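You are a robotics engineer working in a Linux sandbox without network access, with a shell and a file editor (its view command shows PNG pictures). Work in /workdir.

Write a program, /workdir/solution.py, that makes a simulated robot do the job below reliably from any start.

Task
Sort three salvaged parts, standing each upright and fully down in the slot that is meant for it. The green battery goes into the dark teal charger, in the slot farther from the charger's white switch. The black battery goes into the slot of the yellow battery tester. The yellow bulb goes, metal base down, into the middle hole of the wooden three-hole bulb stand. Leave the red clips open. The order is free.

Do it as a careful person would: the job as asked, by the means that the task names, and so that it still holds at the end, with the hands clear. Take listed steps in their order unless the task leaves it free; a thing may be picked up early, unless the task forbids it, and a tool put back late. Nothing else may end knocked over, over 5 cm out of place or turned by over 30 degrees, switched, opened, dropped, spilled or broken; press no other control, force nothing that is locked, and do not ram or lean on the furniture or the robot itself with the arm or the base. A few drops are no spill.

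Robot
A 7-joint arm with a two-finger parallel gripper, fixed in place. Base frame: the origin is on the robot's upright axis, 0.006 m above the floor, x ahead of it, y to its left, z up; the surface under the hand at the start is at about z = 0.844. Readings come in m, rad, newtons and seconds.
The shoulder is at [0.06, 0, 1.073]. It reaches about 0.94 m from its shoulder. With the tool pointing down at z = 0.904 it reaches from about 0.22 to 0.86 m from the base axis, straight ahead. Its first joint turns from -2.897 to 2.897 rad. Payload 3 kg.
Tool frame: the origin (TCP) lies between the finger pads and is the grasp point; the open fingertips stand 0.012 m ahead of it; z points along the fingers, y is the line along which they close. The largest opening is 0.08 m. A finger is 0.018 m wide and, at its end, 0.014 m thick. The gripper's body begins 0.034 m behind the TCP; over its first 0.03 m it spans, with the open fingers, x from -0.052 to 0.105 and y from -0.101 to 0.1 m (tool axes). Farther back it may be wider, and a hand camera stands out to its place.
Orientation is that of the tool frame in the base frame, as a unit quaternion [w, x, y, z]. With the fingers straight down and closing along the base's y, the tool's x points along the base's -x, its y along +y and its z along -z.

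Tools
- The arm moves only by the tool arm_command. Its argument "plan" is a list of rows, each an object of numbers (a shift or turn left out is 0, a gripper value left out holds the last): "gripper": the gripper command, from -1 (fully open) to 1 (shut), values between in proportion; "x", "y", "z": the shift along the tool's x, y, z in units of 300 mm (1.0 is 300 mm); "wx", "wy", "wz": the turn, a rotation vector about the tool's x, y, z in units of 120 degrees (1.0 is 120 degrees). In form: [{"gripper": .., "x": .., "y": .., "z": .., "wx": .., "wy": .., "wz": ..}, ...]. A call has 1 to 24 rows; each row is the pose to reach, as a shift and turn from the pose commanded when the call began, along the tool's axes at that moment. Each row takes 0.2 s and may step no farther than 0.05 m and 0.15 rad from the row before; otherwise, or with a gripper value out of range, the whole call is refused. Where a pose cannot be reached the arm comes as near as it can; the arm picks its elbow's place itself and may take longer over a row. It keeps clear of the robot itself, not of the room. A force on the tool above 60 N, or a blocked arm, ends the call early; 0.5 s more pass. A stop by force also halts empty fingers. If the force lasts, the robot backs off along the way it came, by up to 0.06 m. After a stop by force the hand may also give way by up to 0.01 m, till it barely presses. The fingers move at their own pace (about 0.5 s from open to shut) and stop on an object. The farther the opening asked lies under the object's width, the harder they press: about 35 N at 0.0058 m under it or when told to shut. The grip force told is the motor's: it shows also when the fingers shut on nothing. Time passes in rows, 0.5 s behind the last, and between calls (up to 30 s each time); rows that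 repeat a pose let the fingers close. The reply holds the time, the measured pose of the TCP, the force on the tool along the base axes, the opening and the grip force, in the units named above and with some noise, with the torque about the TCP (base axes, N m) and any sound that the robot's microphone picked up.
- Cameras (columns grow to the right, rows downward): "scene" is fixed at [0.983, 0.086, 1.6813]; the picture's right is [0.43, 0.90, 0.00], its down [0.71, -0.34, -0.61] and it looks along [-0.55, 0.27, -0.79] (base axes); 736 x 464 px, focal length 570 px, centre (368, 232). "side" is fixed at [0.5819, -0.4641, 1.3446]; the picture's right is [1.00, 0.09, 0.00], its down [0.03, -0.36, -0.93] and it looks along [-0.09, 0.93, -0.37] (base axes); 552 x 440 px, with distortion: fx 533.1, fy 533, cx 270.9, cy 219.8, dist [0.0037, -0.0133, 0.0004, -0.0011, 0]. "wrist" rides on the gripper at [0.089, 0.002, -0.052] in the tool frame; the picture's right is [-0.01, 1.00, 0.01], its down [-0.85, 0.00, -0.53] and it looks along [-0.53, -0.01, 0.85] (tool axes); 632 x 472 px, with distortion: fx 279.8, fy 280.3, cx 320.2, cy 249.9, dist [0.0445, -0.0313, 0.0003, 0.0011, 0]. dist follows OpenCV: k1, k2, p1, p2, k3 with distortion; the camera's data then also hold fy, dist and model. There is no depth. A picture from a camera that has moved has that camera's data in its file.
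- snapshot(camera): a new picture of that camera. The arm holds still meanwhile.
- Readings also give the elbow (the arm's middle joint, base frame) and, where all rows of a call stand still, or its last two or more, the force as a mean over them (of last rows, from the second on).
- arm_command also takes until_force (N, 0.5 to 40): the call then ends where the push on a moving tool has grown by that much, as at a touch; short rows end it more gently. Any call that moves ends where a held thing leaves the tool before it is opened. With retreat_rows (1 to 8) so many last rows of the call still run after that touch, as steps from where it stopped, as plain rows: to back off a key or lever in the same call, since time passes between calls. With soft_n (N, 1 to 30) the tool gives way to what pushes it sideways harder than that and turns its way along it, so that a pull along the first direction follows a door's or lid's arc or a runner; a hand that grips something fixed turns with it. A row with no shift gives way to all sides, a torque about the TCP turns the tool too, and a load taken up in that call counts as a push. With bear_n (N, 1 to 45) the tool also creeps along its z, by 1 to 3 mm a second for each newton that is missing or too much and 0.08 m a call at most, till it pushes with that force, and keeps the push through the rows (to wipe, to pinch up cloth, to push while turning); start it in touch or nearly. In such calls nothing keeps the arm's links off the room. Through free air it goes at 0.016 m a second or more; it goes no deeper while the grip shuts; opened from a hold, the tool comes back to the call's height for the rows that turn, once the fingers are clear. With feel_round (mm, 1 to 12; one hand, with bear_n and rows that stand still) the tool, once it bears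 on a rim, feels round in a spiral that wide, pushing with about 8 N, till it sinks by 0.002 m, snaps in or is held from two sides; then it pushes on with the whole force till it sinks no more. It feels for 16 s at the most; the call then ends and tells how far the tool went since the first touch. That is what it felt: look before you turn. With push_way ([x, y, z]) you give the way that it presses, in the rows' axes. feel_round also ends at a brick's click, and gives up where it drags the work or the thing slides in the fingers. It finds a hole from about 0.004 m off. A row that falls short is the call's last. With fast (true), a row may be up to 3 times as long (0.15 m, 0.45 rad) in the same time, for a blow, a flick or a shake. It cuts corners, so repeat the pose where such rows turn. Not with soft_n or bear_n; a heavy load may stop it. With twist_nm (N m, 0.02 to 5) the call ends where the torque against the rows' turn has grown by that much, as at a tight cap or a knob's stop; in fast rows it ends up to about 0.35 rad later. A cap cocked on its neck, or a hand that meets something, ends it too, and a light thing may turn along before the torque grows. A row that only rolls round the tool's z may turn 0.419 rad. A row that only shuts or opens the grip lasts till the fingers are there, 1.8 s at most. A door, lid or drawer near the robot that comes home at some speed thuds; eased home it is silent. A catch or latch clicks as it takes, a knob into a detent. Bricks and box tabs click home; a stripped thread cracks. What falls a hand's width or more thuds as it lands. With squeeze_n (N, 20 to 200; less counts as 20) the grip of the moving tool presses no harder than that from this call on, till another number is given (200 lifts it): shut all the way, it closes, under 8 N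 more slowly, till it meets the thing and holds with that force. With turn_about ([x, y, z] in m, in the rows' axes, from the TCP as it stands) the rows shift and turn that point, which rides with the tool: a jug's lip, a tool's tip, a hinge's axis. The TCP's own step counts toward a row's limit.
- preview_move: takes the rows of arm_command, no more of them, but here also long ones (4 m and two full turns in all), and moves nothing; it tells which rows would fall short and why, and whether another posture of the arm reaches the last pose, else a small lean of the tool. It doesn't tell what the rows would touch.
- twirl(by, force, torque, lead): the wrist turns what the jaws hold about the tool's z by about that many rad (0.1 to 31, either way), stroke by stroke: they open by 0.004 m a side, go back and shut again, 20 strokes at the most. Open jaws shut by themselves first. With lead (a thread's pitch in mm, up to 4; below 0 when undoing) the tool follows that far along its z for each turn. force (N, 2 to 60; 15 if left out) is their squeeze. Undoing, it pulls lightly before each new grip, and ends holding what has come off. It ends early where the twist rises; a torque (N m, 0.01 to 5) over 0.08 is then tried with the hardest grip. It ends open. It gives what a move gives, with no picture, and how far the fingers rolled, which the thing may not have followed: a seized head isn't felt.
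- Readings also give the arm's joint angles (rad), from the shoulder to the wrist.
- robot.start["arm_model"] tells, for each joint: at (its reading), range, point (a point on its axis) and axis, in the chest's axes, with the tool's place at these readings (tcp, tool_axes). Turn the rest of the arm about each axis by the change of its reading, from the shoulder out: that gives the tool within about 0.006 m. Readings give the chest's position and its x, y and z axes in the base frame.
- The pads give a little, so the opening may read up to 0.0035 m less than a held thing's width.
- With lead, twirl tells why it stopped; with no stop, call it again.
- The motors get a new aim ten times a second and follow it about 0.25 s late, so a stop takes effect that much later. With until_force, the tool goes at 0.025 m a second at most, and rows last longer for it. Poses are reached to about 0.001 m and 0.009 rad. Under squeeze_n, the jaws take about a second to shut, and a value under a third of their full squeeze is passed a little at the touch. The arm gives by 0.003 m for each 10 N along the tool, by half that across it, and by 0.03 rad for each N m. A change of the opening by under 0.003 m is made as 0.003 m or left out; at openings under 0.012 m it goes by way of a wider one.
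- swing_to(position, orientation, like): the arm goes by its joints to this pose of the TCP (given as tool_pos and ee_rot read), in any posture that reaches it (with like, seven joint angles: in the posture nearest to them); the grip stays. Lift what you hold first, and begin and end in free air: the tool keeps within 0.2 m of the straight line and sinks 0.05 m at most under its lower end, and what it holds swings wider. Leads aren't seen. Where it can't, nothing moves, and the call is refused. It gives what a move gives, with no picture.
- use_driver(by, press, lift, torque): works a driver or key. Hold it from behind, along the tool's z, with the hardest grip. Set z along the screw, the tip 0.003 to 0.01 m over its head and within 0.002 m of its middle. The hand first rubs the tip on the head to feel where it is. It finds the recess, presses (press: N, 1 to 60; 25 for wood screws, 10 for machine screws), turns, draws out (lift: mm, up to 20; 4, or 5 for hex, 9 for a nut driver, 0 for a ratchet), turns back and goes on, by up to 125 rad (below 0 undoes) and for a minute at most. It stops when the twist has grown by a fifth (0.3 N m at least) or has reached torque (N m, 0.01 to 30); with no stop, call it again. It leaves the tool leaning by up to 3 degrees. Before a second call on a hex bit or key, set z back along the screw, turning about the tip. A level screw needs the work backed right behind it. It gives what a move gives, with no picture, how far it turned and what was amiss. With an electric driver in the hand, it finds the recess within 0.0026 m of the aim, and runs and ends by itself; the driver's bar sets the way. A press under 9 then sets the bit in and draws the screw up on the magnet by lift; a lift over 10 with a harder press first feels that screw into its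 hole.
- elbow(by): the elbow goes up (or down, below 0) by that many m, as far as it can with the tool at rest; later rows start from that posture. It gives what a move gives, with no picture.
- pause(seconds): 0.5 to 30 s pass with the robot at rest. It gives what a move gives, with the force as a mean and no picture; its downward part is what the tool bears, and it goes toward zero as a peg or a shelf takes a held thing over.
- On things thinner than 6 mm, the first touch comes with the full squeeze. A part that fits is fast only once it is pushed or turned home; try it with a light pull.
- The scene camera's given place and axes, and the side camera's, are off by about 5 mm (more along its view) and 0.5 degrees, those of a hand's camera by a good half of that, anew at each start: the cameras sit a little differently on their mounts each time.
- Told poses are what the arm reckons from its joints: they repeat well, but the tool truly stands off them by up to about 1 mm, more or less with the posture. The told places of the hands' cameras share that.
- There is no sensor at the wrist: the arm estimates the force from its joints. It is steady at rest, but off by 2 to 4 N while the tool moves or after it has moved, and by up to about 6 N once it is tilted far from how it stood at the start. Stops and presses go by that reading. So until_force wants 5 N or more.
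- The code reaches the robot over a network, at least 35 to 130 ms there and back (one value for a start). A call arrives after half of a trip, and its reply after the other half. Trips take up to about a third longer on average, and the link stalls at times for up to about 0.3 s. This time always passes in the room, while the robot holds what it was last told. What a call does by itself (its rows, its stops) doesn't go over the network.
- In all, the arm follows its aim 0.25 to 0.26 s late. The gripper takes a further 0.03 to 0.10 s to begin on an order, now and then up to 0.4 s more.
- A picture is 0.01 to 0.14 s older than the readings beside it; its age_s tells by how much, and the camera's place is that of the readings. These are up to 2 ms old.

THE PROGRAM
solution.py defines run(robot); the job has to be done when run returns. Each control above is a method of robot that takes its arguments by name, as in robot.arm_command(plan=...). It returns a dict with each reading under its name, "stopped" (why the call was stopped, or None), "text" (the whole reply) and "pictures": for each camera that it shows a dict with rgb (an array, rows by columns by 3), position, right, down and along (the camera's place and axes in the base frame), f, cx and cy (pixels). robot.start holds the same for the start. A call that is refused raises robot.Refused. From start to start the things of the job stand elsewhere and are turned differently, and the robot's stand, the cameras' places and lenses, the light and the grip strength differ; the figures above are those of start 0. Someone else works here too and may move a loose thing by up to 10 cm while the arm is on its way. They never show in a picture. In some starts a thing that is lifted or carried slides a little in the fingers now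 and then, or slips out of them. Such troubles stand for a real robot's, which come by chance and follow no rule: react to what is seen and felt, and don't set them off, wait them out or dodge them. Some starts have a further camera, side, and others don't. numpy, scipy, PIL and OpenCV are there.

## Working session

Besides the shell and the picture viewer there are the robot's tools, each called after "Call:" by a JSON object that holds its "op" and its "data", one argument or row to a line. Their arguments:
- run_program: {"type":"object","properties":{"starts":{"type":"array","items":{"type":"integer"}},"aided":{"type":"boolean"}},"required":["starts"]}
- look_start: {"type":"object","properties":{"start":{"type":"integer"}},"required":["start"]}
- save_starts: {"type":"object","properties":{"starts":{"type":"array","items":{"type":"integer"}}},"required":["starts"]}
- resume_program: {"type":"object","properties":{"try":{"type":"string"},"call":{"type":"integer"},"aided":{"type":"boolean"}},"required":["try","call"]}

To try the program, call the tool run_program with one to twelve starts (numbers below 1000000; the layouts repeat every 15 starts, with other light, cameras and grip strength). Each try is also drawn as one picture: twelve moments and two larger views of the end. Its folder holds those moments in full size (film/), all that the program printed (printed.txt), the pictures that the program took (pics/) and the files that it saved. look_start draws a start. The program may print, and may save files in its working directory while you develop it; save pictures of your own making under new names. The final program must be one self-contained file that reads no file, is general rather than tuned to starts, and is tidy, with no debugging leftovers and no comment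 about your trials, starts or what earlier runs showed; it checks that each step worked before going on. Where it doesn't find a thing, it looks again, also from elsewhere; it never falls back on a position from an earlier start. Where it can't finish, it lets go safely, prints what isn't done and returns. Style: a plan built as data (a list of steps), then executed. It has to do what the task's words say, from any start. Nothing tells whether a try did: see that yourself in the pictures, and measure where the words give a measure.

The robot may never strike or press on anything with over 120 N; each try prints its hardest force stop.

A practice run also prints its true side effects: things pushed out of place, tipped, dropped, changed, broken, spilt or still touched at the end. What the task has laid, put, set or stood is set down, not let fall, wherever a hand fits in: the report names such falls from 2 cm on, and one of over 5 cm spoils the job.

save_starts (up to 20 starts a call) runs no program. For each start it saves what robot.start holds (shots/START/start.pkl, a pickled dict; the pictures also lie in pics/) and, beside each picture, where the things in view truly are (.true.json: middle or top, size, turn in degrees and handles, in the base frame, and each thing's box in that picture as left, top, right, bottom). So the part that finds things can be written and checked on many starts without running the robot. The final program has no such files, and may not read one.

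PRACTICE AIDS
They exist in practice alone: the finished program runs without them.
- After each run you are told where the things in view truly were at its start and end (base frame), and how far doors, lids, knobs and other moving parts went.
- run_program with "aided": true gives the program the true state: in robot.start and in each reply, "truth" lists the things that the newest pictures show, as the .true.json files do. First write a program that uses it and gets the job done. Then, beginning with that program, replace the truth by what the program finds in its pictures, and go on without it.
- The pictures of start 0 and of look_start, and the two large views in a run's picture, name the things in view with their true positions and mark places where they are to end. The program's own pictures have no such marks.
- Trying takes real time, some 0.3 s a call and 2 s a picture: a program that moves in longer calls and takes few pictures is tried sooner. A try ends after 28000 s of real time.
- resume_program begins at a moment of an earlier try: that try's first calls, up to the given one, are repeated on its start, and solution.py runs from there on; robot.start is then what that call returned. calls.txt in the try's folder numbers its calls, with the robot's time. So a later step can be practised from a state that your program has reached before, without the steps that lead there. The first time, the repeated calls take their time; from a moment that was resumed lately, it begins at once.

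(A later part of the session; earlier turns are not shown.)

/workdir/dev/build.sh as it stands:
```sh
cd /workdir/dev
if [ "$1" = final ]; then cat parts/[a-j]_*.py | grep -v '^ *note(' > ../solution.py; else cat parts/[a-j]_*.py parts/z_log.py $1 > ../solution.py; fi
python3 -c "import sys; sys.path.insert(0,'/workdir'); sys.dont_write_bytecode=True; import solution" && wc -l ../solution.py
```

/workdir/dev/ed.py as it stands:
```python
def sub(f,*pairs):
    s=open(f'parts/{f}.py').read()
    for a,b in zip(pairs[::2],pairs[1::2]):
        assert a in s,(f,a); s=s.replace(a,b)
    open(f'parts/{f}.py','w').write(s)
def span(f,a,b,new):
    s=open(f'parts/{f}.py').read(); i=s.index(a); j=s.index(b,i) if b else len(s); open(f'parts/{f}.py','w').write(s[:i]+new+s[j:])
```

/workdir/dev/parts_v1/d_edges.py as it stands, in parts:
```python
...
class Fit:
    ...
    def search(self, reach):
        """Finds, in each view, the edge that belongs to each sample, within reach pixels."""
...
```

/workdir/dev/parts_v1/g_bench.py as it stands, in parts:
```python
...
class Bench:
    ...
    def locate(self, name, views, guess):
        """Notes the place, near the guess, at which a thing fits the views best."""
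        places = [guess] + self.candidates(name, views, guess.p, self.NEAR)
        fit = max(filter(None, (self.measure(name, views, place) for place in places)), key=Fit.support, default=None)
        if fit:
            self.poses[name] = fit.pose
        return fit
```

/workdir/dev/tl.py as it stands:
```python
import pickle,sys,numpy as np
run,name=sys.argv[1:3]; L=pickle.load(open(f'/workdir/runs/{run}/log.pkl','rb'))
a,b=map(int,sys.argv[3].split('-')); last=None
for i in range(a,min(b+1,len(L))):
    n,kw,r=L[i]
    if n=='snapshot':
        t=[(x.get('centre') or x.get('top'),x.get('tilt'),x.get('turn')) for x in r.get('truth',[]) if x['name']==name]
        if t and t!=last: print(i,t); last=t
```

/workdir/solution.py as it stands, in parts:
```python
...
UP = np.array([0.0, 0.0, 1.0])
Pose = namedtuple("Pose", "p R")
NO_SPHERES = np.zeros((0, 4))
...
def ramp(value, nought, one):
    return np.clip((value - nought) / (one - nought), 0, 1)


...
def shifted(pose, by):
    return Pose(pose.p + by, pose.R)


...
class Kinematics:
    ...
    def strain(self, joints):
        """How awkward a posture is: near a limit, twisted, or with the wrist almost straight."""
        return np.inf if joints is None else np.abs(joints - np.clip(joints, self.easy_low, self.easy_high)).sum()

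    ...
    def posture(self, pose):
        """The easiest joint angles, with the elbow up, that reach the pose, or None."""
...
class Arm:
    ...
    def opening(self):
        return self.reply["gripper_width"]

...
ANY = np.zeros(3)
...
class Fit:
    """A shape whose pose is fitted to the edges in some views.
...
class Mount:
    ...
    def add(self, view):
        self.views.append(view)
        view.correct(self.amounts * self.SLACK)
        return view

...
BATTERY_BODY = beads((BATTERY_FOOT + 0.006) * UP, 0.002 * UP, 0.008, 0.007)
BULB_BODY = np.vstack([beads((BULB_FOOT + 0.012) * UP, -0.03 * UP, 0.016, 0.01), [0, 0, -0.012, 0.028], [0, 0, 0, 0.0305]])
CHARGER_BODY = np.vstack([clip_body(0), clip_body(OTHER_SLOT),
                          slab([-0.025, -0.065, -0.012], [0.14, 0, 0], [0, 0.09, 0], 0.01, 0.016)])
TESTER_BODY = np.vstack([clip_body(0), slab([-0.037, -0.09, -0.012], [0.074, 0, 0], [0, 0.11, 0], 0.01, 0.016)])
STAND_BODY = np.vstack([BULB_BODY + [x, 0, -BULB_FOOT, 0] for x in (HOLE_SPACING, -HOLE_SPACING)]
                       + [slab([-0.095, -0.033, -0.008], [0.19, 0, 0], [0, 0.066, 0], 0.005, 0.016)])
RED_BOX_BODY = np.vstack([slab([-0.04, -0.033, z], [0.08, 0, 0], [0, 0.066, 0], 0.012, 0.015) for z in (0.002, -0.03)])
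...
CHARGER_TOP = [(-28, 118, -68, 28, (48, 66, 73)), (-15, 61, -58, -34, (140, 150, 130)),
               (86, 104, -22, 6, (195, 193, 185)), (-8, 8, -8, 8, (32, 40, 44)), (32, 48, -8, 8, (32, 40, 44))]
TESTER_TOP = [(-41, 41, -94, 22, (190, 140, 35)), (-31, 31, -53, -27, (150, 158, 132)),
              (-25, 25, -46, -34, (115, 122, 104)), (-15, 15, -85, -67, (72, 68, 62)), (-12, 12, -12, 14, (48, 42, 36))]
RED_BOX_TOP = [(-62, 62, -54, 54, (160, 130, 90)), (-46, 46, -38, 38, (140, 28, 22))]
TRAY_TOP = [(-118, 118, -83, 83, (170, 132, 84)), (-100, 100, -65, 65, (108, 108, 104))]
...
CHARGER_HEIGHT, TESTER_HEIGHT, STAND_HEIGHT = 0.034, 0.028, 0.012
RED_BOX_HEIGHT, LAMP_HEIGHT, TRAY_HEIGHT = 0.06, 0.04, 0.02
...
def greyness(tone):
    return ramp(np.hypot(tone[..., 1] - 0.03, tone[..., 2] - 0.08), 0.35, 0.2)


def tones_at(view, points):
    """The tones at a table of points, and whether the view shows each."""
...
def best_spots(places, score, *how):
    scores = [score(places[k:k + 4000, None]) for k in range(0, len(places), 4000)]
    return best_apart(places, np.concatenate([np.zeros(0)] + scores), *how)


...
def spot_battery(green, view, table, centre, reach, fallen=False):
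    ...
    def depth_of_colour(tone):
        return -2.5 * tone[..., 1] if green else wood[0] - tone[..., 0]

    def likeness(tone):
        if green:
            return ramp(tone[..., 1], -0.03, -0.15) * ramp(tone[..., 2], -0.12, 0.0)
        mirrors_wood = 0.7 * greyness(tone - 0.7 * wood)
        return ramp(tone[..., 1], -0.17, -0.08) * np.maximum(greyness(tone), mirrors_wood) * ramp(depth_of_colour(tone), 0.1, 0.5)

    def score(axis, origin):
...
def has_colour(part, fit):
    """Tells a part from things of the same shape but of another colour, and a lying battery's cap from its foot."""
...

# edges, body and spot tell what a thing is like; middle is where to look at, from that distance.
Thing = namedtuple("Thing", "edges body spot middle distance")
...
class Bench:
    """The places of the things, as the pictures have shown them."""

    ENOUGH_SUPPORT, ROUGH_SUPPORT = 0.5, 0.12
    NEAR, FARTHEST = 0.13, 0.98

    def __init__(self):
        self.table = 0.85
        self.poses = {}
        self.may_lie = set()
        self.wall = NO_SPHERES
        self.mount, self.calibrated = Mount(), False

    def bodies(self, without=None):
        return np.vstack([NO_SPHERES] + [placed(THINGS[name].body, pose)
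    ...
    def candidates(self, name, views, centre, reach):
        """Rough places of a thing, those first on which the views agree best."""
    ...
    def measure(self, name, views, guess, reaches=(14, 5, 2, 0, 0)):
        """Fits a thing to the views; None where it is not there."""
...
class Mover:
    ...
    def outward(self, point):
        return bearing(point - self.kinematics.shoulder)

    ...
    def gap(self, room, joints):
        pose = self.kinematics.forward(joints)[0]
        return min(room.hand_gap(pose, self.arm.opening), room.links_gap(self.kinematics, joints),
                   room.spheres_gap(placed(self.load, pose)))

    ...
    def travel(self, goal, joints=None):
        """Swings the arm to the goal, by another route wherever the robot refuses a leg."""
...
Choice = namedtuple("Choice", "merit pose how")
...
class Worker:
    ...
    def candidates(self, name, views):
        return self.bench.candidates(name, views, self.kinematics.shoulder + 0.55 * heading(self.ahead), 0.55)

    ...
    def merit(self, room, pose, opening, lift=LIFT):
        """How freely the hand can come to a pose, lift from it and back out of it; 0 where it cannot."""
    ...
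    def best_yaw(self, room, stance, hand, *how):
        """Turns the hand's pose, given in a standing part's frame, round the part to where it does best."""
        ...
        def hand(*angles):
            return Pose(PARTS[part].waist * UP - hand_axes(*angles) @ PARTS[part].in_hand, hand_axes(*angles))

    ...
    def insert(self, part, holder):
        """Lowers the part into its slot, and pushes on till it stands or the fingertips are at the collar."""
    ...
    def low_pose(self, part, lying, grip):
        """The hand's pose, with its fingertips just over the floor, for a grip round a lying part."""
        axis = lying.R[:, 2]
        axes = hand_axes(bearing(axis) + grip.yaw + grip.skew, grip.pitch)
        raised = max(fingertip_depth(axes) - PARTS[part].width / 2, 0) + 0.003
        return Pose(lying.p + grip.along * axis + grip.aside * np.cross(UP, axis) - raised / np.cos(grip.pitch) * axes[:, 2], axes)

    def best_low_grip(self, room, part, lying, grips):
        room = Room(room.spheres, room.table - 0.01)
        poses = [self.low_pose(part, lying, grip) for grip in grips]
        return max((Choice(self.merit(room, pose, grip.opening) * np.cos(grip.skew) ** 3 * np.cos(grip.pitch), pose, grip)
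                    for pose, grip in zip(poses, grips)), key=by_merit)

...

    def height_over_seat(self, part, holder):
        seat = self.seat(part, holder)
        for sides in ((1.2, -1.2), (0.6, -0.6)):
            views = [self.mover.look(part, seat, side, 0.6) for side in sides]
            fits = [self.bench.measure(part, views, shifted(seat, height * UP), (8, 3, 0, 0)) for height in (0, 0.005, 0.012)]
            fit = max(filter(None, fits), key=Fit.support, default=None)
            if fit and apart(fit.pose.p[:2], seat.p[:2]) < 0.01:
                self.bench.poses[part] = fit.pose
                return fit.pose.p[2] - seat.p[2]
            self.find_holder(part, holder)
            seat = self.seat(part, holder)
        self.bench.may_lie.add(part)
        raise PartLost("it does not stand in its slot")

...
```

Call:
{"op": "run_program", "data": {
  "starts": [116,107,108,110],
  "aided": true
}}

```text
start 116: the program ran to its end; ended at 239 s after 148 calls; force stops 0; side effects: none; picture: runs/027_start116/film.png
truly, at the start (base frame, m): rechargeable battery middle [0.543, 0.127, 0.871], turned -59.0 degrees; left charger slot top [0.831, 0.197, 0.876], turned -89.0 degrees; alkaline battery middle [0.584, 0.114, 0.871], turned 111.0 degrees; battery tester slot top [0.438, -0.103, 0.87], turned -94.0 degrees; light bulb middle [0.84, -0.188, 0.935], turned -89.0 degrees; middle bulb stand hole top [0.609, -0.085, 0.853], turned -70.0 degrees; battery tester clip middle [0.459, -0.105, 0.938], turned to 100.0 degrees (shut 0.0, open 100.0); light bulb middle [0.632, -0.147, 0.907], turned -70.0 degrees; game disc middle [0.583, -0.294, 0.863], turned -89.0 degrees; disc rest middle [0.583, -0.294, 0.852],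 turned -89.0 degrees; battery tester button middle [0.362, -0.099, 0.873], slid to -0.0 (shut 0.0, open 0.003); battery tester middle [0.402, -0.101, 0.881], turned -94.0 degrees; light bulb middle [0.586, -0.023, 0.907], turned -70.0 degrees; game disc middle [0.586, -0.449, 0.863], turned -39.0 degrees; disc rest middle [0.586, -0.449, 0.852], turned -89.0 degrees; bulb stand middle [0.609, -0.085, 0.859], turned -70.0 degrees
truly, at the end (base frame, m): rechargeable battery middle [0.543, 0.127, 0.871], turned -59.0 degrees; left charger slot top [0.831, 0.197, 0.876], turned -89.0 degrees; alkaline battery middle [0.584, 0.114, 0.871], turned 111.0 degrees; battery tester slot top [0.438, -0.103, 0.87], turned -94.0 degrees; light bulb middle [0.608, -0.085, 0.907], turned -86.0 degrees; middle bulb stand hole top [0.609, -0.085, 0.853], turned -70.0 degrees; light bulb middle [0.586, -0.023, 0.907], turned -70.0 degrees; battery tester clip middle [0.459, -0.105, 0.938], turned to 100.0 degrees (shut 0.0, open 100.0); battery tray middle [0.583, 0.153, 0.852], turned -69.0 degrees; battery tester button middle [0.362, -0.099, 0.873], slid to -0.0 (shut 0.0, open 0.003); battery tester middle [0.402, -0.101, 0.881], turned -94.0 degrees; light bulb middle [0.632, -0.146, 0.907], turned -70.0 degrees; bulb stand middle [0.609, -0.085, 0.859], turned -70.0 degrees; used battery box middle [0.695, 0.249, 0.878], turned -89.0 degrees; right charger clip middle [0.854, 0.157, 0.944], turned to 100.0 degrees (shut 0.0, open 100.0); battery charger switch middle [0.825, 0.102, 0.882], turned to -12.0 degrees (shut -12.0, open 12.0)
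truly, parts that move: battery tester clip turns from 0 (shut) to 100 (open) degrees: 100 at the start, 100 to 100 on the way, 100 at the end; battery tester button slides from 0 (shut) to 3 (open) mm: -0 at the start, -0 to -0 on the way, -0 at the end; right charger clip turns from 0 (shut) to 100 (open) degrees: 100 at the start, 100 to 100 on the way, 100 at the end; battery charger switch turns from -12 (shut) to 12 (open) degrees: -12 at the start, -12 to -12 on the way, -12 at the end; top left bench drawer slides from 0 (shut) to 560 (open) mm: 0 at the start, 0 to 0 on the way, 0 at the end; left charger clip turns from 0 (shut) to 100 (open) degrees: 100 at the start, 100 to 100 on the way, 100 at the end; blue cabinet drawer in the fifth row and first col slides from 0 (shut) to 95 (open) mm: 0 at the start, 0 to 0 on the way, 0 at the end; blue cabinet drawer in the fifth row and third col slides from 0 (shut) to 95 (open) mm: 0 at the start, 0 to 0 on the way, 0 at the end
Trying again: standing the yellow bulb in the bulb stand, as it does not stand in its slot.

start 107: the program ran to its end; ended at 145 s after 76 calls; force stops 0; side effects: none; picture: runs/027_start107/film.png
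truly, at the start (base frame, m): rechargeable battery middle [0.299, 0.562, 0.883], turned -74.0 degrees; left charger slot top [0.432, 0.803, 0.888], turned -42.0 degrees; alkaline battery middle [0.359, 0.588, 0.883], turned -137.0 degrees; battery tester slot top [0.369, 0.321, 0.882], turned -31.0 degrees; light bulb middle [0.717, 0.544, 0.947], turned -42.0 degrees; middle bulb stand hole top [0.479, 0.433, 0.865], turned -48.0 degrees; battery tester clip middle [0.38, 0.34, 0.95], turned to 100.0 degrees (shut 0.0, open 100.0); light bulb middle [0.523, 0.384, 0.919], turned -48.0 degrees; battery tester button middle [0.33, 0.256, 0.885], slid to -0.0 (shut 0.0, open 0.003); battery tester middle [0.351, 0.29, 0.893], turned -31.0 degrees; game disc middle [0.616, 0.284, 0.876], turned -42.0 degrees; disc rest middle [0.616, 0.284, 0.865], turned -42.0 degrees; light bulb middle [0.434, 0.482, 0.919], turned -48.0 degrees; game disc middle [0.73, 0.18, 0.876], turned 8.0 degrees; bulb stand middle [0.479, 0.433, 0.871], turned -48.0 degrees; disc rest middle [0.73, 0.18, 0.865], turned -42.0 degrees
truly, at the end (base frame, m): rechargeable battery middle [0.299, 0.562, 0.883], turned -74.0 degrees; left charger slot top [0.432, 0.803, 0.888], turned -42.0 degrees; alkaline battery middle [0.359, 0.588, 0.883], turned -137.0 degrees; battery tester slot top [0.369, 0.321, 0.882], turned -31.0 degrees; light bulb middle [0.485, 0.432, 0.919], turned 156.0 degrees; middle bulb stand hole top [0.479, 0.433, 0.865], turned -48.0 degrees; battery tester clip middle [0.38, 0.34, 0.95], turned to 100.0 degrees (shut 0.0, open 100.0); battery tester button middle [0.33, 0.256, 0.885], slid to -0.0 (shut 0.0, open 0.003); light bulb middle [0.435, 0.482, 0.919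], turned -48.0 degrees; battery tester middle [0.351, 0.29, 0.893], turned -31.0 degrees; light bulb middle [0.524, 0.384, 0.919], turned -48.0 degrees; bulb stand middle [0.479, 0.433, 0.871], turned -48.0 degrees; battery tray middle [0.269, 0.596, 0.864], turned -36.0 degrees
truly, parts that move: battery tester clip turns from 0 (shut) to 100 (open) degrees: 100 at the start, 100 to 100 on the way, 100 at the end; battery tester button slides from 0 (shut) to 3 (open) mm: -0 at the start, -0 to -0 on the way, -0 at the end; top left bench drawer slides from 0 (shut) to 560 (open) mm: 0 at the start, 0 to 0 on the way, 0 at the end; battery charger switch turns from -12 (shut) to 12 (open) degrees: -12 at the start, -12 to -12 on the way, -12 at the end; right charger clip turns from 0 (shut) to 100 (open) degrees: 100 at the start, 100 to 100 on the way, 100 at the end; left charger clip turns from 0 (shut) to 100 (open) degrees: 100 at the start, 100 to 100 on the way, 100 at the end; blue cabinet drawer in the fifth row and first col slides from 0 (shut) to 95 (open) mm: 0 at the start, 0 to 0 on the way, 0 at the end; bulb tester switch turns from -12 (shut) to 12 (open) degrees: -12 at the start, -12 to -12 on the way, -12 at the end

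start 108: the program ran to its end; ended at 224 s after 144 calls; force stops 0; side effects: none; picture: runs/027_start108/film.png
truly, at the start (base frame, m): rechargeable battery middle [0.601, 0.135, 0.877], turned -48.0 degrees; left charger slot top [0.832, 0.108, 0.882], turned -90.0 degrees; alkaline battery middle [0.601, -0.005, 0.877], turned 86.0 degrees; battery tester slot top [0.437, -0.167, 0.876], turned -77.0 degrees; light bulb middle [0.831, -0.278, 0.941], turned -90.0 degrees; middle bulb stand hole top [0.599, -0.167, 0.859], turned -106.0 degrees; battery tester clip middle [0.458, -0.163, 0.944], turned to 100.0 degrees (shut 0.0, open 100.0); battery tester button middle [0.363, -0.184, 0.879], slid to -0.0 (shut 0.0, open 0.003); light bulb middle [0.581, -0.231, 0.913], turned -106.0 degrees; battery tester middle [0.402, -0.175, 0.887], turned -77.0 degrees; game disc middle [0.571, -0.377, 0.87], turned -90.0 degrees; disc rest middle [0.571, -0.377, 0.858], turned -90.0 degrees; light bulb middle [0.617, -0.103, 0.913], turned -106.0 degrees; bulb stand middle [0.599, -0.167, 0.865], turned -106.0 degrees; game disc middle [0.571, -0.532, 0.87], turned -40.0 degrees; disc rest middle [0.571, -0.532, 0.858], turned -90.0 degrees
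truly, at the end (base frame, m): rechargeable battery middle [0.601, 0.135, 0.877], turned -48.0 degrees; left charger slot top [0.832, 0.108, 0.882], turned -90.0 degrees; alkaline battery middle [0.601, -0.005, 0.877], turned 86.0 degrees; battery tester slot top [0.437, -0.167, 0.876], turned -77.0 degrees; light bulb middle [0.598, -0.167, 0.913], turned 137.0 degrees; middle bulb stand hole top [0.599, -0.167, 0.859], turned -106.0 degrees; battery tester clip middle [0.458, -0.163, 0.944], turned to 100.0 degrees (shut 0.0, open 100.0); light bulb middle [0.617, -0.103, 0.913], turned -106.0 degrees; battery tray middle [0.571, 0.077, 0.858], turned -92.0 degrees; battery tester middle [0.402, -0.175, 0.887], turned -77.0 degrees; battery tester button middle [0.363, -0.184, 0.879], slid to -0.0 (shut 0.0, open 0.003); light bulb middle [0.576, -0.244, 0.912], turned -99.0 degrees; bulb stand middle [0.599, -0.167, 0.865], turned -106.0 degrees; used battery box middle [0.697, 0.163, 0.885], turned -90.0 degrees; cabinet foot middle [0.902, 0.039, 1.173], turned -42.0 degrees; right charger clip middle [0.853, 0.067, 0.95], turned to 100.0 degrees (shut 0.0, open 100.0)
truly, parts that move: battery tester clip turns from 0 (shut) to 100 (open) degrees: 100 at the start, 100 to 100 on the way, 100 at the end; battery tester button slides from 0 (shut) to 3 (open) mm: -0 at the start, -0 to -0 on the way, -0 at the end; right charger clip turns from 0 (shut) to 100 (open) degrees: 100 at the start, 100 to 100 on the way, 100 at the end; left charger clip turns from 0 (shut) to 100 (open) degrees: 100 at the start, 100 to 100 on the way, 100 at the end; top left bench drawer slides from 0 (shut) to 560 (open) mm: 0 at the start, 0 to 0 on the way, 0 at the end; battery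 charger switch turns from -12 (shut) to 12 (open) degrees: -12 at the start, -12 to -12 on the way, -12 at the end; blue cabinet drawer in the fifth row and first col slides from 0 (shut) to 95 (open) mm: 0 at the start, 0 to 0 on the way, 0 at the end; bulb tester switch turns from -12 (shut) to 12 (open) degrees: -12 at the start, -12 to -12 on the way, -12 at the end
Trying again: standing the yellow bulb in the bulb stand, as it does not stand in its slot.

start 110: the program ran to its end; ended at 145 s after 85 calls; force stops 0; side effects: none; picture: runs/027_start110/film.png
truly, at the start (base frame, m): rechargeable battery middle [0.489, -0.308, 0.886], turned -58.0 degrees; left charger slot top [0.689, -0.529, 0.89], turned -137.0 degrees; alkaline battery middle [0.524, -0.252, 0.886], turned -169.0 degrees; battery tester slot top [0.226, -0.413, 0.884], turned -124.0 degrees; light bulb middle [0.406, -0.79, 0.949], turned -137.0 degrees; middle bulb stand hole top [0.337, -0.539, 0.868], turned -140.0 degrees; battery tester clip middle [0.243, -0.425, 0.953], turned to 100.0 degrees (shut 0.0, open 100.0); light bulb middle [0.286, -0.581, 0.921], turned -140.0 degrees; game disc middle [0.156, -0.666, 0.878], turned -137.0 degrees; battery tester button middle [0.163, -0.37, 0.887], slid to -0.0 (shut 0.0, open 0.003); disc rest middle [0.156, -0.666, 0.867], turned -137.0 degrees; battery tester middle [0.196, -0.393, 0.895], turned -124.0 degrees; game disc middle [0.042, -0.77, 0.878], turned -87.0 degrees; disc rest middle [0.042, -0.77, 0.867], turned -137.0 degrees; light bulb middle [0.388, -0.496, 0.921], turned -140.0 degrees; bulb stand middle [0.337, -0.539, 0.873], turned -140.0 degrees
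truly, at the end (base frame, m): rechargeable battery middle [0.489, -0.308, 0.886], turned -58.0 degrees; left charger slot top [0.689, -0.529, 0.89], turned -137.0 degrees; alkaline battery middle [0.524, -0.252, 0.886], turned -169.0 degrees; battery tester slot top [0.226, -0.413, 0.884], turned -124.0 degrees; light bulb middle [0.344, -0.539, 0.922], turned 48.0 degrees; middle bulb stand hole top [0.337, -0.539, 0.868], turned -140.0 degrees; battery tester clip middle [0.243, -0.425, 0.953], turned to 100.0 degrees (shut 0.0, open 100.0); light bulb middle [0.388, -0.496, 0.921], turned -140.0 degrees; battery tray middle [0.504, -0.353, 0.866], turned -131.0 degrees; battery tester button middle [0.163, -0.37, 0.887], slid to -0.0 (shut 0.0, open 0.003); battery tester middle [0.196, -0.393, 0.895], turned -124.0 degrees; light bulb middle [0.286, -0.581, 0.921], turned -140.0 degrees; bulb stand middle [0.337, -0.539, 0.873], turned -140.0 degrees; used battery box middle [0.638, -0.393, 0.892], turned -137.0 degrees
truly, parts that move: battery tester clip turns from 0 (shut) to 100 (open) degrees: 100 at the start, 100 to 100 on the way, 100 at the end; battery tester button slides from 0 (shut) to 3 (open) mm: -0 at the start, -0 to -0 on the way, -0 at the end; top left bench drawer slides from 0 (shut) to 560 (open) mm: 0 at the start, 0 to 0 on the way, 0 at the end; battery charger switch turns from -12 (shut) to 12 (open) degrees: -12 at the start, -12 to -12 on the way, -12 at the end; right charger clip turns from 0 (shut) to 100 (open) degrees: 100 at the start, 100 to 100 on the way, 100 at the end; left charger clip turns from 0 (shut) to 100 (open) degrees: 100 at the start, 100 to 100 on the way, 100 at the end; blue cabinet drawer in the fifth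 row and first col slides from 0 (shut) to 95 (open) mm: 0 at the start, 0 to 0 on the way, 0 at the end; bulb tester switch turns from -12 (shut) to 12 (open) degrees: -12 at the start, -12 to -12 on the way, -12 at the end
```

```bash
cd /workdir/dev; grep -h -E "STEP (inspect|choose|insert)|grip \[|TROUBLE|measure yellow bulb 2|measure bulb stand 2|short|height" ../runs/027_start108/notes.txt | cut -c1-170 | sed -n 8,45p; grep -h -E "measure yellow bulb 2|height" ../runs/027_start107/notes.txt ../runs/027_start110/notes.txt | cut -c1-170 | tail -12; python3 tl.py 027_start110 "light bulb" 80-90; grep -h -B3 "\] height" ../runs/02[0456]*/notes.txt | grep measure | awk '{print}' | python3 -c "
import sys,re,numpy as np
v={}
for l in sys.stdin:
    m=re.search(r'measure (\w+ \w+) 2 .*moved \[(.*?)\] support (\S+)',l)
    if m and float(m.group(3))>.6: v.setdefault(m.group(1),[]).append(np.hypot(*np.array(m.group(2).split(),float)[:2]))
for k,x in v.items(): print(k,len(x),np.round(np.sort(x)[-6:],1))
"
```

```text
[37] grip [  0. -34. -90.] 0.63 pick yaw 86
[55] STEP insert ('yellow bulb', 'bulb stand')
[58] short 0.1 True [-0.4 -1.4  1.1] TRUE OFFSET [-1.  0. 54.] tilt 1
[64] STEP inspect ('yellow bulb', 'bulb stand')
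[72] measure yellow bulb 2 [ 0.605 -0.171  0.936] moved [ 6.  -4.  -0.8] support 0.18  ERR [0.5 8.1 1.8]
[72] measure yellow bulb 2 [ 0.605 -0.173  0.937] moved [ 6.4 -5.8 -4.1] support 0.23  ERR [0.9 6.3 3.4]
[72] measure yellow bulb 2 [ 0.602 -0.163  0.951] moved [3.8 3.8 2.9] support 0.25  ERR [-1.8 15.9 17.5]
[80] measure bulb stand 2 [ 0.598 -0.167  0.86 ] moved [-0.   0.  -0.3] support 0.85  ERR [-0.5  0.1  1.3]
[89] measure yellow bulb 2 [ 0.6   -0.175  0.938] moved [ 1.3 -8.3  2.1] support 0.20  ERR [-4.3  3.9  4.4]
[89] measure yellow bulb 2 [ 0.602 -0.171  0.944] moved [ 3.8 -4.5  2.8] support 0.20  ERR [-1.7  7.6 10.1]
[89] measure yellow bulb 2 [ 0.602 -0.173  0.947] moved [ 3.6 -6.1 -1.3] support 0.29  ERR [-1.9  6.  13. ]
[96] measure bulb stand 2 [ 0.598 -0.167  0.86 ] moved [ 0.   0.1 -0.4] support 0.83  ERR [-0.5  0.2  0.9]
[97] TROUBLE it does not stand in its slot
[103] measure bulb stand 2 [ 0.598 -0.167  0.86 ] moved [-0.3  0.1  0.4] support 0.83  ERR [-0.8  0.3  1.3]
[112] measure yellow bulb 2 [ 0.607 -0.187  0.932] moved [  2.5 -13.4  -4.7] support 0.65  ERR [ 3.2 -7.6 -2.1]
[112] measure yellow bulb 2 [ 0.607 -0.186  0.933] moved [-0.2  0.4 -0.9] support 0.93  ERR [-0.2  0.3  0.8]
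[112] measure yellow bulb 2 [ 0.608 -0.18   0.95 ] moved [ 4.3 -2.7 -4.9] support 0.24  ERR [-1.9  6.1 17.9]
[112] measure yellow bulb 2 [ 0.606 -0.208  0.958] moved [ -2.6 -11.    0.9] support 0.21  ERR [ 10.7 -30.1  25.5]
[112] STEP choose_grip ('yellow bulb', 'bulb stand')
[112] grip [  0.  16. -90.] 0.67 pick yaw -118
[125] STEP insert ('yellow bulb', 'bulb stand')
[128] short 0.4 True [-2.1 -1.8  2.6] TRUE OFFSET [-1.  0. 54.] tilt 0
[133] STEP inspect ('yellow bulb', 'bulb stand')
[141] measure yellow bulb 2 [ 0.598 -0.166  0.936] moved [-0.6  0.3  0. ] support 0.93  ERR [-0.4  0.6  0.3]
[141] measure yellow bulb 2 [ 0.598 -0.166  0.936] moved [-0.6  0.3 -5. ] support 0.93  ERR [-0.4  0.6  0.3]
[141] measure yellow bulb 2 [ 0.598 -0.166  0.936] moved [ -0.6   0.4 -11.9] support 0.94  ERR [-0.4  0.7  0.3]
[141] height 0.1
[73] height -0.1
[37] measure yellow bulb 2 [ 0.406 -0.79   0.972] moved [-4.   8.2  1.7] support 0.91  ERR [-0.1  0.3 -0.2]
[37] measure yellow bulb 2 [ 0.406 -0.79   0.972] moved [-0.2 -0.4 -0.5] support 0.91  ERR [-0.1  0.3 -0.2]
[37] measure yellow bulb 2 [ 0.402 -0.793  0.961] moved [ 3.3  1.6 11.1] support 0.34  ERR [ -3.8  -2.9 -11.2]
[37] measure yellow bulb 2 [ 0.415 -0.79   0.95 ] moved [-7.2  3.   2.7] support 0.25  ERR [  8.7  -0.4 -22.1]
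[67] measure yellow bulb 2 [ 0.338 -0.543  0.953] moved [ 1.1 -3.9  8.4] support 0.30  ERR [-5.8 -3.6  7.5]
[67] measure yellow bulb 2 [ 0.34  -0.544  0.952] moved [ 2.8 -5.7  3. ] support 0.36  ERR [-4.1 -5.4  7.1]
[67] measure yellow bulb 2 [ 0.337 -0.541  0.954] moved [ 0.  -2.7 -1.9] support 0.30  ERR [-7.  -2.4  9.2]
[82] measure yellow bulb 2 [ 0.346 -0.541  0.945] moved [ 8.5 -2.5  1.2] support 0.58  ERR [ 1.6 -1.8 -0.3]
[82] measure yellow bulb 2 [ 0.34  -0.54   0.951] moved [ 3.  -1.6  2.1] support 0.27  ERR [-3.9 -0.9  5.7]
[82] measure yellow bulb 2 [ 0.339 -0.54   0.952] moved [ 1.6 -2.  -3.4] support 0.16  ERR [-5.4 -1.3  7.2]
[82] height 1.2
82 [([0.344, -0.539, 0.922], 9, None), ([0.388, -0.496, 0.921], 0, None), ([0.286, -0.581, 0.921], 0, None)]
yellow bulb 46 [1.  1.  1.1 1.1 1.2 1.4]
black battery 32 [1.1 1.2 1.2 1.2 1.8 1.8]
green battery 38 [1.3 1.4 1.4 1.4 1.7 1.7]
```

```bash
cd /workdir/dev; sh build.sh final; cd ..; awk 'length>120{c++} length>130{d++} END{print c,d}' solution.py; awk 'length>120{print FNR": "length}' solution.py | tr '\n' ' '; python3 - <<'E'
import ast,re
s=open('/workdir/solution.py').read(); t=ast.parse(s)
names=set()
for n in ast.walk(t):
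    if isinstance(n,(ast.FunctionDef,ast.ClassDef)): names.add(n.name)
    if isinstance(n,ast.Name) and isinstance(n.ctx,ast.Store): names.add(n.id)
    if isinstance(n,ast.Attribute) and isinstance(n.ctx,ast.Store): names.add(n.attr)
    if isinstance(n,ast.alias): names.add(n.asname or n.name)
print('\nonce:',[n for n in names if len(re.findall(r'\b%s\b'%n,s))<2])
for f in ast.walk(t):
    if isinstance(f,ast.FunctionDef):
        st={n.id for n in ast.walk(f) if isinstance(n,ast.Name) and isinstance(n.ctx,ast.Store)}|{a.arg for a in f.args.args}
        ld={n.id for n in ast.walk(f) if isinstance(n,ast.Name) and isinstance(n.ctx,ast.Load)}
        if st-ld-{'_','self'}: print(f.name,st-ld-{'_','self'})
E
```

```text
1671 ../solution.py
27 6
298: 125 612: 122 621: 122 646: 123 842: 130 863: 136 873: 123 889: 124 902: 173 906: 123 907: 131 909: 129 910: 126 916: 123 967: 130 992: 121 993: 128 1072: 133 1141: 123 1218: 127 1271: 122 1305: 123 1389: 123 1495: 131 1500: 122 1566: 135 1584: 126 
once: ['run']
finger_edges {'eye'}
charger_edges {'view'}
tester_edges {'view'}
stand_edges {'view'}
tray_edges {'eye', 'view'}
battery_edges {'view'}
bulb_edges {'view'}
find_holder {'part'}
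find_part {'holder'}
grasp {'holder'}
lift {'holder', 'part'}
release {'holder'}
clear_hand {'holder'}
```

```bash
cd /workdir/dev; for f in parts/[a-j]_*.py; do awk -v f=$(basename $f .py) 'length>120 && $0 !~ /^ *note\(/{print f": "$0}' $f; done
```

```text
b_arm:         """Presses down, a little harder each time, till one step after the tool is that low, or till it pushes that hard."""
e_shapes:     board = [straight_edge((-0.09, y, -0.001), (0.09, y, -0.001), (0, np.sign(y), 0), ANY, 24) for y in (0.0373, -0.0373)]
e_shapes:     foot, cap, top = (ring_edges(height * UP, BATTERY_RADIUS, ANY) for height in (BATTERY_FOOT, BATTERY_CAP, BATTERY_TOP))
e_shapes: BULB_BODY = np.vstack([beads((BULB_FOOT + 0.012) * UP, -0.03 * UP, 0.016, 0.01), [0, 0, -0.012, 0.028], [0, 0, 0, 0.0305]])
f_find:         return ramp(tone[..., 1], -0.17, -0.08) * np.maximum(greyness(tone), mirrors_wood) * ramp(depth_of_colour(tone), 0.1, 0.5)
f_find:     spots = [spot for axis in axes for spot in best_spots(middles + 0.02 * axis, partial(score, axis), 0.009, least_turn(UP, axis), 16)]
f_find:         seen.append(np.median(tones_at(view, front + np.linspace(-0.004, 0.004, 5)[:, None, None] * side)[0], axis=(0, 1)))
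f_find:     "charger": Thing(charger_edges, CHARGER_BODY, partial(spot_top, CHARGER_TOP, CHARGER_HEIGHT), (0.03, -0.02, 0.01), 0.2),
f_find: # How a part is handled. sunk: how near its seat it must be to have passed the rim; waist: the height on its axis by which it is held; in_hand: that point in the tool frame;
f_find: Part = namedtuple("Part", "foot top width opening squeeze sunk waist in_hand play slips stand_offs grips fetching turning")
f_find: BATTERY = Part(BATTERY_FOOT, BATTERY_NUB, width=0.014, opening=0.036, squeeze=200, sunk=0.018, waist=-0.005, in_hand=(0.002, 0, 0),
f_find:                slips=list(itertools.product((0, 0.012, 0.016, 0.008, 0.02, 0.004, 0.024, 0.028, -0.004), [0], (0, -0.06, 0.06))),
f_find:                stand_offs=[(-0.055, 0, 0.05), (-0.03, 0.045, 0.05), (-0.03, -0.045, 0.05), (0, 0.06, 0.06), (0, -0.06, 0.06)],
f_find:                   for aside, yaw, pitch in itertools.product((0, -0.005, 0.005), (-np.pi / 2, np.pi / 2), (0, 0.25, 0.5))],
g_bench:             spots = [found + THINGS[name].spot(view, self.table, centre, reach, fallen=True) for found, view in zip(spots, views)]
g_bench:         fits = [self.measure(name, views, place) for place in [guess] + self.candidates(name, views, guess.p, self.NEAR)]
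g_bench:         best = max((fit for fit in fits if fit and (name not in PARTS or has_colour(name, fit))), key=Fit.support, default=None)
h_mover:             chains = [[*way_back, *chosen, goal] for count in range(len(vias) + 1) for chosen in itertools.combinations(vias, count)]
h_mover:             if joints is not None and cost + 4 * self.kinematics.strain(joints) < least and self.gap(room, joints) > 0.025:
i_worker:         self.finger_fits = [Fit(partial(finger_edges, side), Pose(np.zeros(3), np.eye(3)), np.zeros(6), views[:-1], rides=True)
i_worker:         poses = [pose, shifted(pose, lift * UP), shifted(pose, -0.03 * pose.R[:, 2]), shifted(pose, -0.07 * pose.R[:, 2])]
i_worker:                 pick = self.best_yaw(room, stance, hand(self.mover.outward(stance.p) + square - 0.2, pitch, roll), opening)
i_worker:             self.mover.travel(min(poses, key=lambda pose: round(self.kinematics.strain(self.kinematics.posture(pose)), 1)))
i_worker:         return Pose(lying.p + grip.along * axis + grip.aside * np.cross(UP, axis) - raised / np.cos(grip.pitch) * axes[:, 2], axes)
i_worker:         return max((Choice(self.merit(room, pose, grip.opening) * np.cos(grip.skew) ** 3 * np.cos(grip.pitch), pose, grip)
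i_worker:             turning, fetching = (self.best_low_grip(room, part, lying, grips) for grips in (PARTS[part].turning, PARTS[part].fetching))
i_worker:             fits = [self.bench.measure(part, views, shifted(seat, height * UP), (8, 3, 0, 0)) for height in (0, 0.005, 0.012)]
```

```bash
cd /workdir/dev; cat > /tmp/e.py <<'E'
import sys; sys.path.insert(0,'.')
from ed import *
sub('b_arm','"""Presses down, a little harder each time, till one step after the tool is that low, or till it pushes that hard."""',
 '"""Presses down in steps, till one step after the tool is that low or till it pushes that hard."""')
sub('e_shapes','(0, np.sign(y), 0), ANY, 24) for y in (0.0373, -0.0373)]','(0, np.sign(y), 0), ANY, 24)\n             for y in (0.0373, -0.0373)]',
'BATTERY_RADIUS, ANY) for height in (BATTERY_FOOT,','BATTERY_RADIUS, ANY)\n                      for height in (BATTERY_FOOT,',
'0.016, 0.01), [0, 0, -0.012, 0.028]','0.016, 0.01),\n                       [0, 0, -0.012, 0.028]')
sub('f_find','''        mirrors_wood = 0.7 * greyness(tone - 0.7 * wood)
        return ramp(tone[..., 1], -0.17, -0.08) * np.maximum(greyness(tone), mirrors_wood) * ramp(depth_of_colour(tone), 0.1, 0.5)''',
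'''        mirrors_wood = 0.7 * greyness(tone - 0.7 * wood)
        colourless = ramp(tone[..., 1], -0.17, -0.08) * np.maximum(greyness(tone), mirrors_wood)
        return colourless * ramp(depth_of_colour(tone), 0.1, 0.5)''',
'for axis in axes for spot in best_spots(middles','for axis in axes\n             for spot in best_spots(middles',
'''        seen.append(np.median(tones_at(view, front + np.linspace(-0.004, 0.004, 5)[:, None, None] * side)[0], axis=(0, 1)))''',
'''        patch = front + np.linspace(-0.004, 0.004, 5)[:, None, None] * side
        seen.append(np.median(tones_at(view, patch)[0], axis=(0, 1)))''')
span('f_find','# edges, body and spot tell',None,'''# ---------------------------------------------------------------- the things, and how the parts are handled

# edges, body and spot tell what a thing is like; middle is where to look at, from that distance.
Thing = namedtuple("Thing", "edges body spot middle distance")
THINGS = {
    "charger": Thing(charger_edges, CHARGER_BODY, partial(spot_top, CHARGER_TOP, CHARGER_HEIGHT),
                     (0.03, -0.02, 0.01), 0.2),
    "tester": Thing(tester_edges, TESTER_BODY, partial(spot_top, TESTER_TOP, TESTER_HEIGHT), (0, -0.025, 0.01), 0.19),
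    "bulb stand": Thing(stand_edges, STAND_BODY, spot_stand, (0, 0, 0.02), 0.25),
    "red box": Thing(None, RED_BOX_BODY, partial(spot_top, RED_BOX_TOP, RED_BOX_HEIGHT), (0, 0, 0), 0.25),
    "tray": Thing(tray_edges, NO_SPHERES, partial(spot_top, TRAY_TOP, TRAY_HEIGHT), (0, 0, 0), 0.22),
    "green battery": Thing(battery_edges, BATTERY_BODY, partial(spot_battery, True), (0, 0, -0.01), 0.17),
    "black battery": Thing(battery_edges, BATTERY_BODY, partial(spot_battery, False), (0, 0, -0.01), 0.17),
    "yellow bulb": Thing(bulb_edges, BULB_BODY, spot_bulb, (0, 0, 0), 0.19),
}

# A grip round a lying part: where along and beside its axis, the hand's yaw against that axis, how far the closing
# fingers have to turn the part, the hand's pitch, and its opening.
LowGrip = namedtuple("LowGrip", "along aside yaw skew pitch opening")
Part = namedtuple("Part", [
    "foot", "top", "width",
    "opening", "squeeze",   # the fingers before and after they close on it
    "sunk",                 # how near its seat it must be to have passed the slot's rim
    "waist", "in_hand",     # the height on its axis by which it is held, and that point in the tool frame
    "play",                 # how loosely it sits there
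    "slips",                # how it may have slid along its axis and turned about its x and y
    "stand_offs",           # shifts from the slot at which the camera sees both it and the slot
    "grips",                # the hand's pitch, its roll, and its yaw against the holder's back, in degrees
    "fetching", "turning",  # grips by which it is moved and stood up when it lies
])
BATTERY = Part(
    BATTERY_FOOT, BATTERY_NUB, width=0.014, opening=0.036, squeeze=200, sunk=0.018,
    waist=-0.005, in_hand=(0.002, 0, 0), play=(0.001, 0.0003, 0.004, 0.003, 0.04, 0),
    slips=[(slid / 1000, 0, turned) for slid in (0, 12, 16, 8, 20, 4, 24, 28, -4) for turned in (0, -0.06, 0.06)],
    stand_offs=[(-0.055, 0, 0.05), (-0.03, 0.045, 0.05), (-0.03, -0.045, 0.05), (0, 0.06, 0.06), (0, -0.06, 0.06)],
    grips=[(pitch, 0, 0) for pitch in range(10, 47, 3)],
    fetching=[LowGrip(along, 0, yaw, skew, pitch, 0.023 + 0.026 * abs(skew))
              for along in (-0.017, -0.002, -0.033) for yaw in (0, np.pi)
              for skew in (0, -0.3, 0.3, -0.6, 0.6) for pitch in (0, 0.25, 0.5)]
    + [LowGrip(-0.017, aside, yaw, 0, pitch, 0.059)
       for aside in (0, -0.005, 0.005) for yaw in (-np.pi / 2, np.pi / 2) for pitch in (0, 0.25, 0.5)],
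    turning=[LowGrip(-0.001, 0, 0, 0, pitch, 0.024) for pitch in (-0.31, -0.26)])
BULB = Part(
    BULB_FOOT, GLOBE_RADIUS, width=0.06, opening=0.08, squeeze=25, sunk=0.013,
    waist=0.0, in_hand=(0, 0, 0.003), play=(0.003, 0.003, 0.004, 0.06, 0.07, 0),
    slips=list(itertools.product((0, 0.005), (0, -0.1, 0.1, -0.2, 0.2, -0.3, 0.3), (0, -0.12, 0.12))),
    stand_offs=[(0, 0, 0.12)],
    grips=[(0, side * roll, -side * 90) for side in (1, -1) for roll in range(10, 38, 3)],
    fetching=[LowGrip(0, 0, yaw, 0, pitch, 0.076)
              for yaw in (0, -0.6, 0.6, np.pi, -2.5, 2.5) for pitch in (0, 0.3, 0.6)],
    turning=[LowGrip(0, 0, 0, 0, -0.4, 0.076)])
PARTS = {"green battery": BATTERY, "black battery": BATTERY, "yellow bulb": BULB}


''')
sub('g_bench','fallen=True) for found, view in','fallen=True)\n                     for found, view in',
'''        fits = [self.measure(name, views, place) for place in [guess] + self.candidates(name, views, guess.p, self.NEAR)]
        best = max((fit for fit in fits if fit and (name not in PARTS or has_colour(name, fit))), key=Fit.support, default=None)''',
'''        places = [guess] + self.candidates(name, views, guess.p, self.NEAR)
        fits = filter(None, (self.measure(name, views, place) for place in places))
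        best = max((fit for fit in fits if name not in PARTS or has_colour(name, fit)), key=Fit.support, default=None)''',
'''    NEAR, FARTHEST = 0.13, 0.98
''','''    NEAR, FARTHEST = 0.13, 0.98
    NOMINAL_HEIGHT = 0.85
''','self.table = 0.85','self.table = self.NOMINAL_HEIGHT')
sub('h_mover','[[*way_back, *chosen, goal] for count in','[[*way_back, *chosen, goal]\n                      for count in',
'''            if joints is not None and cost + 4 * self.kinematics.strain(joints) < least and self.gap(room, joints) > 0.025:
                least, best = cost + 4 * self.kinematics.strain(joints), (hand, joints)''',
'''            cost += 4 * self.kinematics.strain(joints)
            if cost < least and self.gap(room, joints) > 0.025:
                least, best = cost, (hand, joints)''')
sub('i_worker','''        self.finger_fits = [Fit(partial(finger_edges, side), Pose(np.zeros(3), np.eye(3)), np.zeros(6), views[:-1], rides=True)''',
'''        tool = Pose(np.zeros(3), np.eye(3))
        self.finger_fits = [Fit(partial(finger_edges, side), tool, np.zeros(6), views[:-1], rides=True)''',
'poses = [pose, shifted(pose, lift * UP), shifted(pose, -0.03 * pose.R[:, 2]), shifted(pose, -0.07 * pose.R[:, 2])]',
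'poses = [pose, shifted(pose, lift * UP)] + [shifted(pose, -back * pose.R[:, 2]) for back in (0.03, 0.07)]',
'''                pick = self.best_yaw(room, stance, hand(self.mover.outward(stance.p) + square - 0.2, pitch, roll), opening)''',
'''                yaw = self.mover.outward(stance.p) + square - 0.2
                pick = self.best_yaw(room, stance, hand(yaw, pitch, roll), opening)''',
'''            self.mover.travel(min(poses, key=lambda pose: round(self.kinematics.strain(self.kinematics.posture(pose)), 1)))''',
'''            strains = [self.kinematics.strain(self.kinematics.posture(pose)) for pose in poses]
            self.mover.travel(poses[np.argmin(np.round(strains, 1))])''',
'''        return Pose(lying.p + grip.along * axis + grip.aside * np.cross(UP, axis) - raised / np.cos(grip.pitch) * axes[:, 2], axes)''',
'''        middle = lying.p + grip.along * axis + grip.aside * np.cross(UP, axis)
        return Pose(middle - raised / np.cos(grip.pitch) * axes[:, 2], axes)''',
'''        poses = [self.low_pose(part, lying, grip) for grip in grips]
        return max((Choice(self.merit(room, pose, grip.opening) * np.cos(grip.skew) ** 3 * np.cos(grip.pitch), pose, grip)
                    for pose, grip in zip(poses, grips)), key=by_merit)''',
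'''
        def weighed(grip):
            pose, squareness = self.low_pose(part, lying, grip), np.cos(grip.skew) ** 3 * np.cos(grip.pitch)
            return Choice(squareness * self.merit(room, pose, grip.opening), pose, grip)

        return max(map(weighed, grips), key=by_merit)''',
'''            turning, fetching = (self.best_low_grip(room, part, lying, grips) for grips in (PARTS[part].turning, PARTS[part].fetching))''',
'''            turning = self.best_low_grip(room, part, lying, PARTS[part].turning)
            fetching = self.best_low_grip(room, part, lying, PARTS[part].fetching)''',
'(8, 3, 0, 0)) for height in (0, 0.005, 0.012)]','(8, 3, 0, 0))\n                    for height in (0, 0.005, 0.012)]',
'seat.p[:2]) < 0.01:','seat.p[:2]) < 0.005:',
'''    def height_over_seat(self, part, holder):
''','''    def height_over_seat(self, part, holder):
        """How far the part is from fully down; it is lost unless it stands straight in its slot."""
''')
E
python3 - < /tmp/e.py; sh build.sh final; awk 'length>120' ../solution.py; sh build.sh
```

```text
1703 ../solution.py
1791 ../solution.py
```

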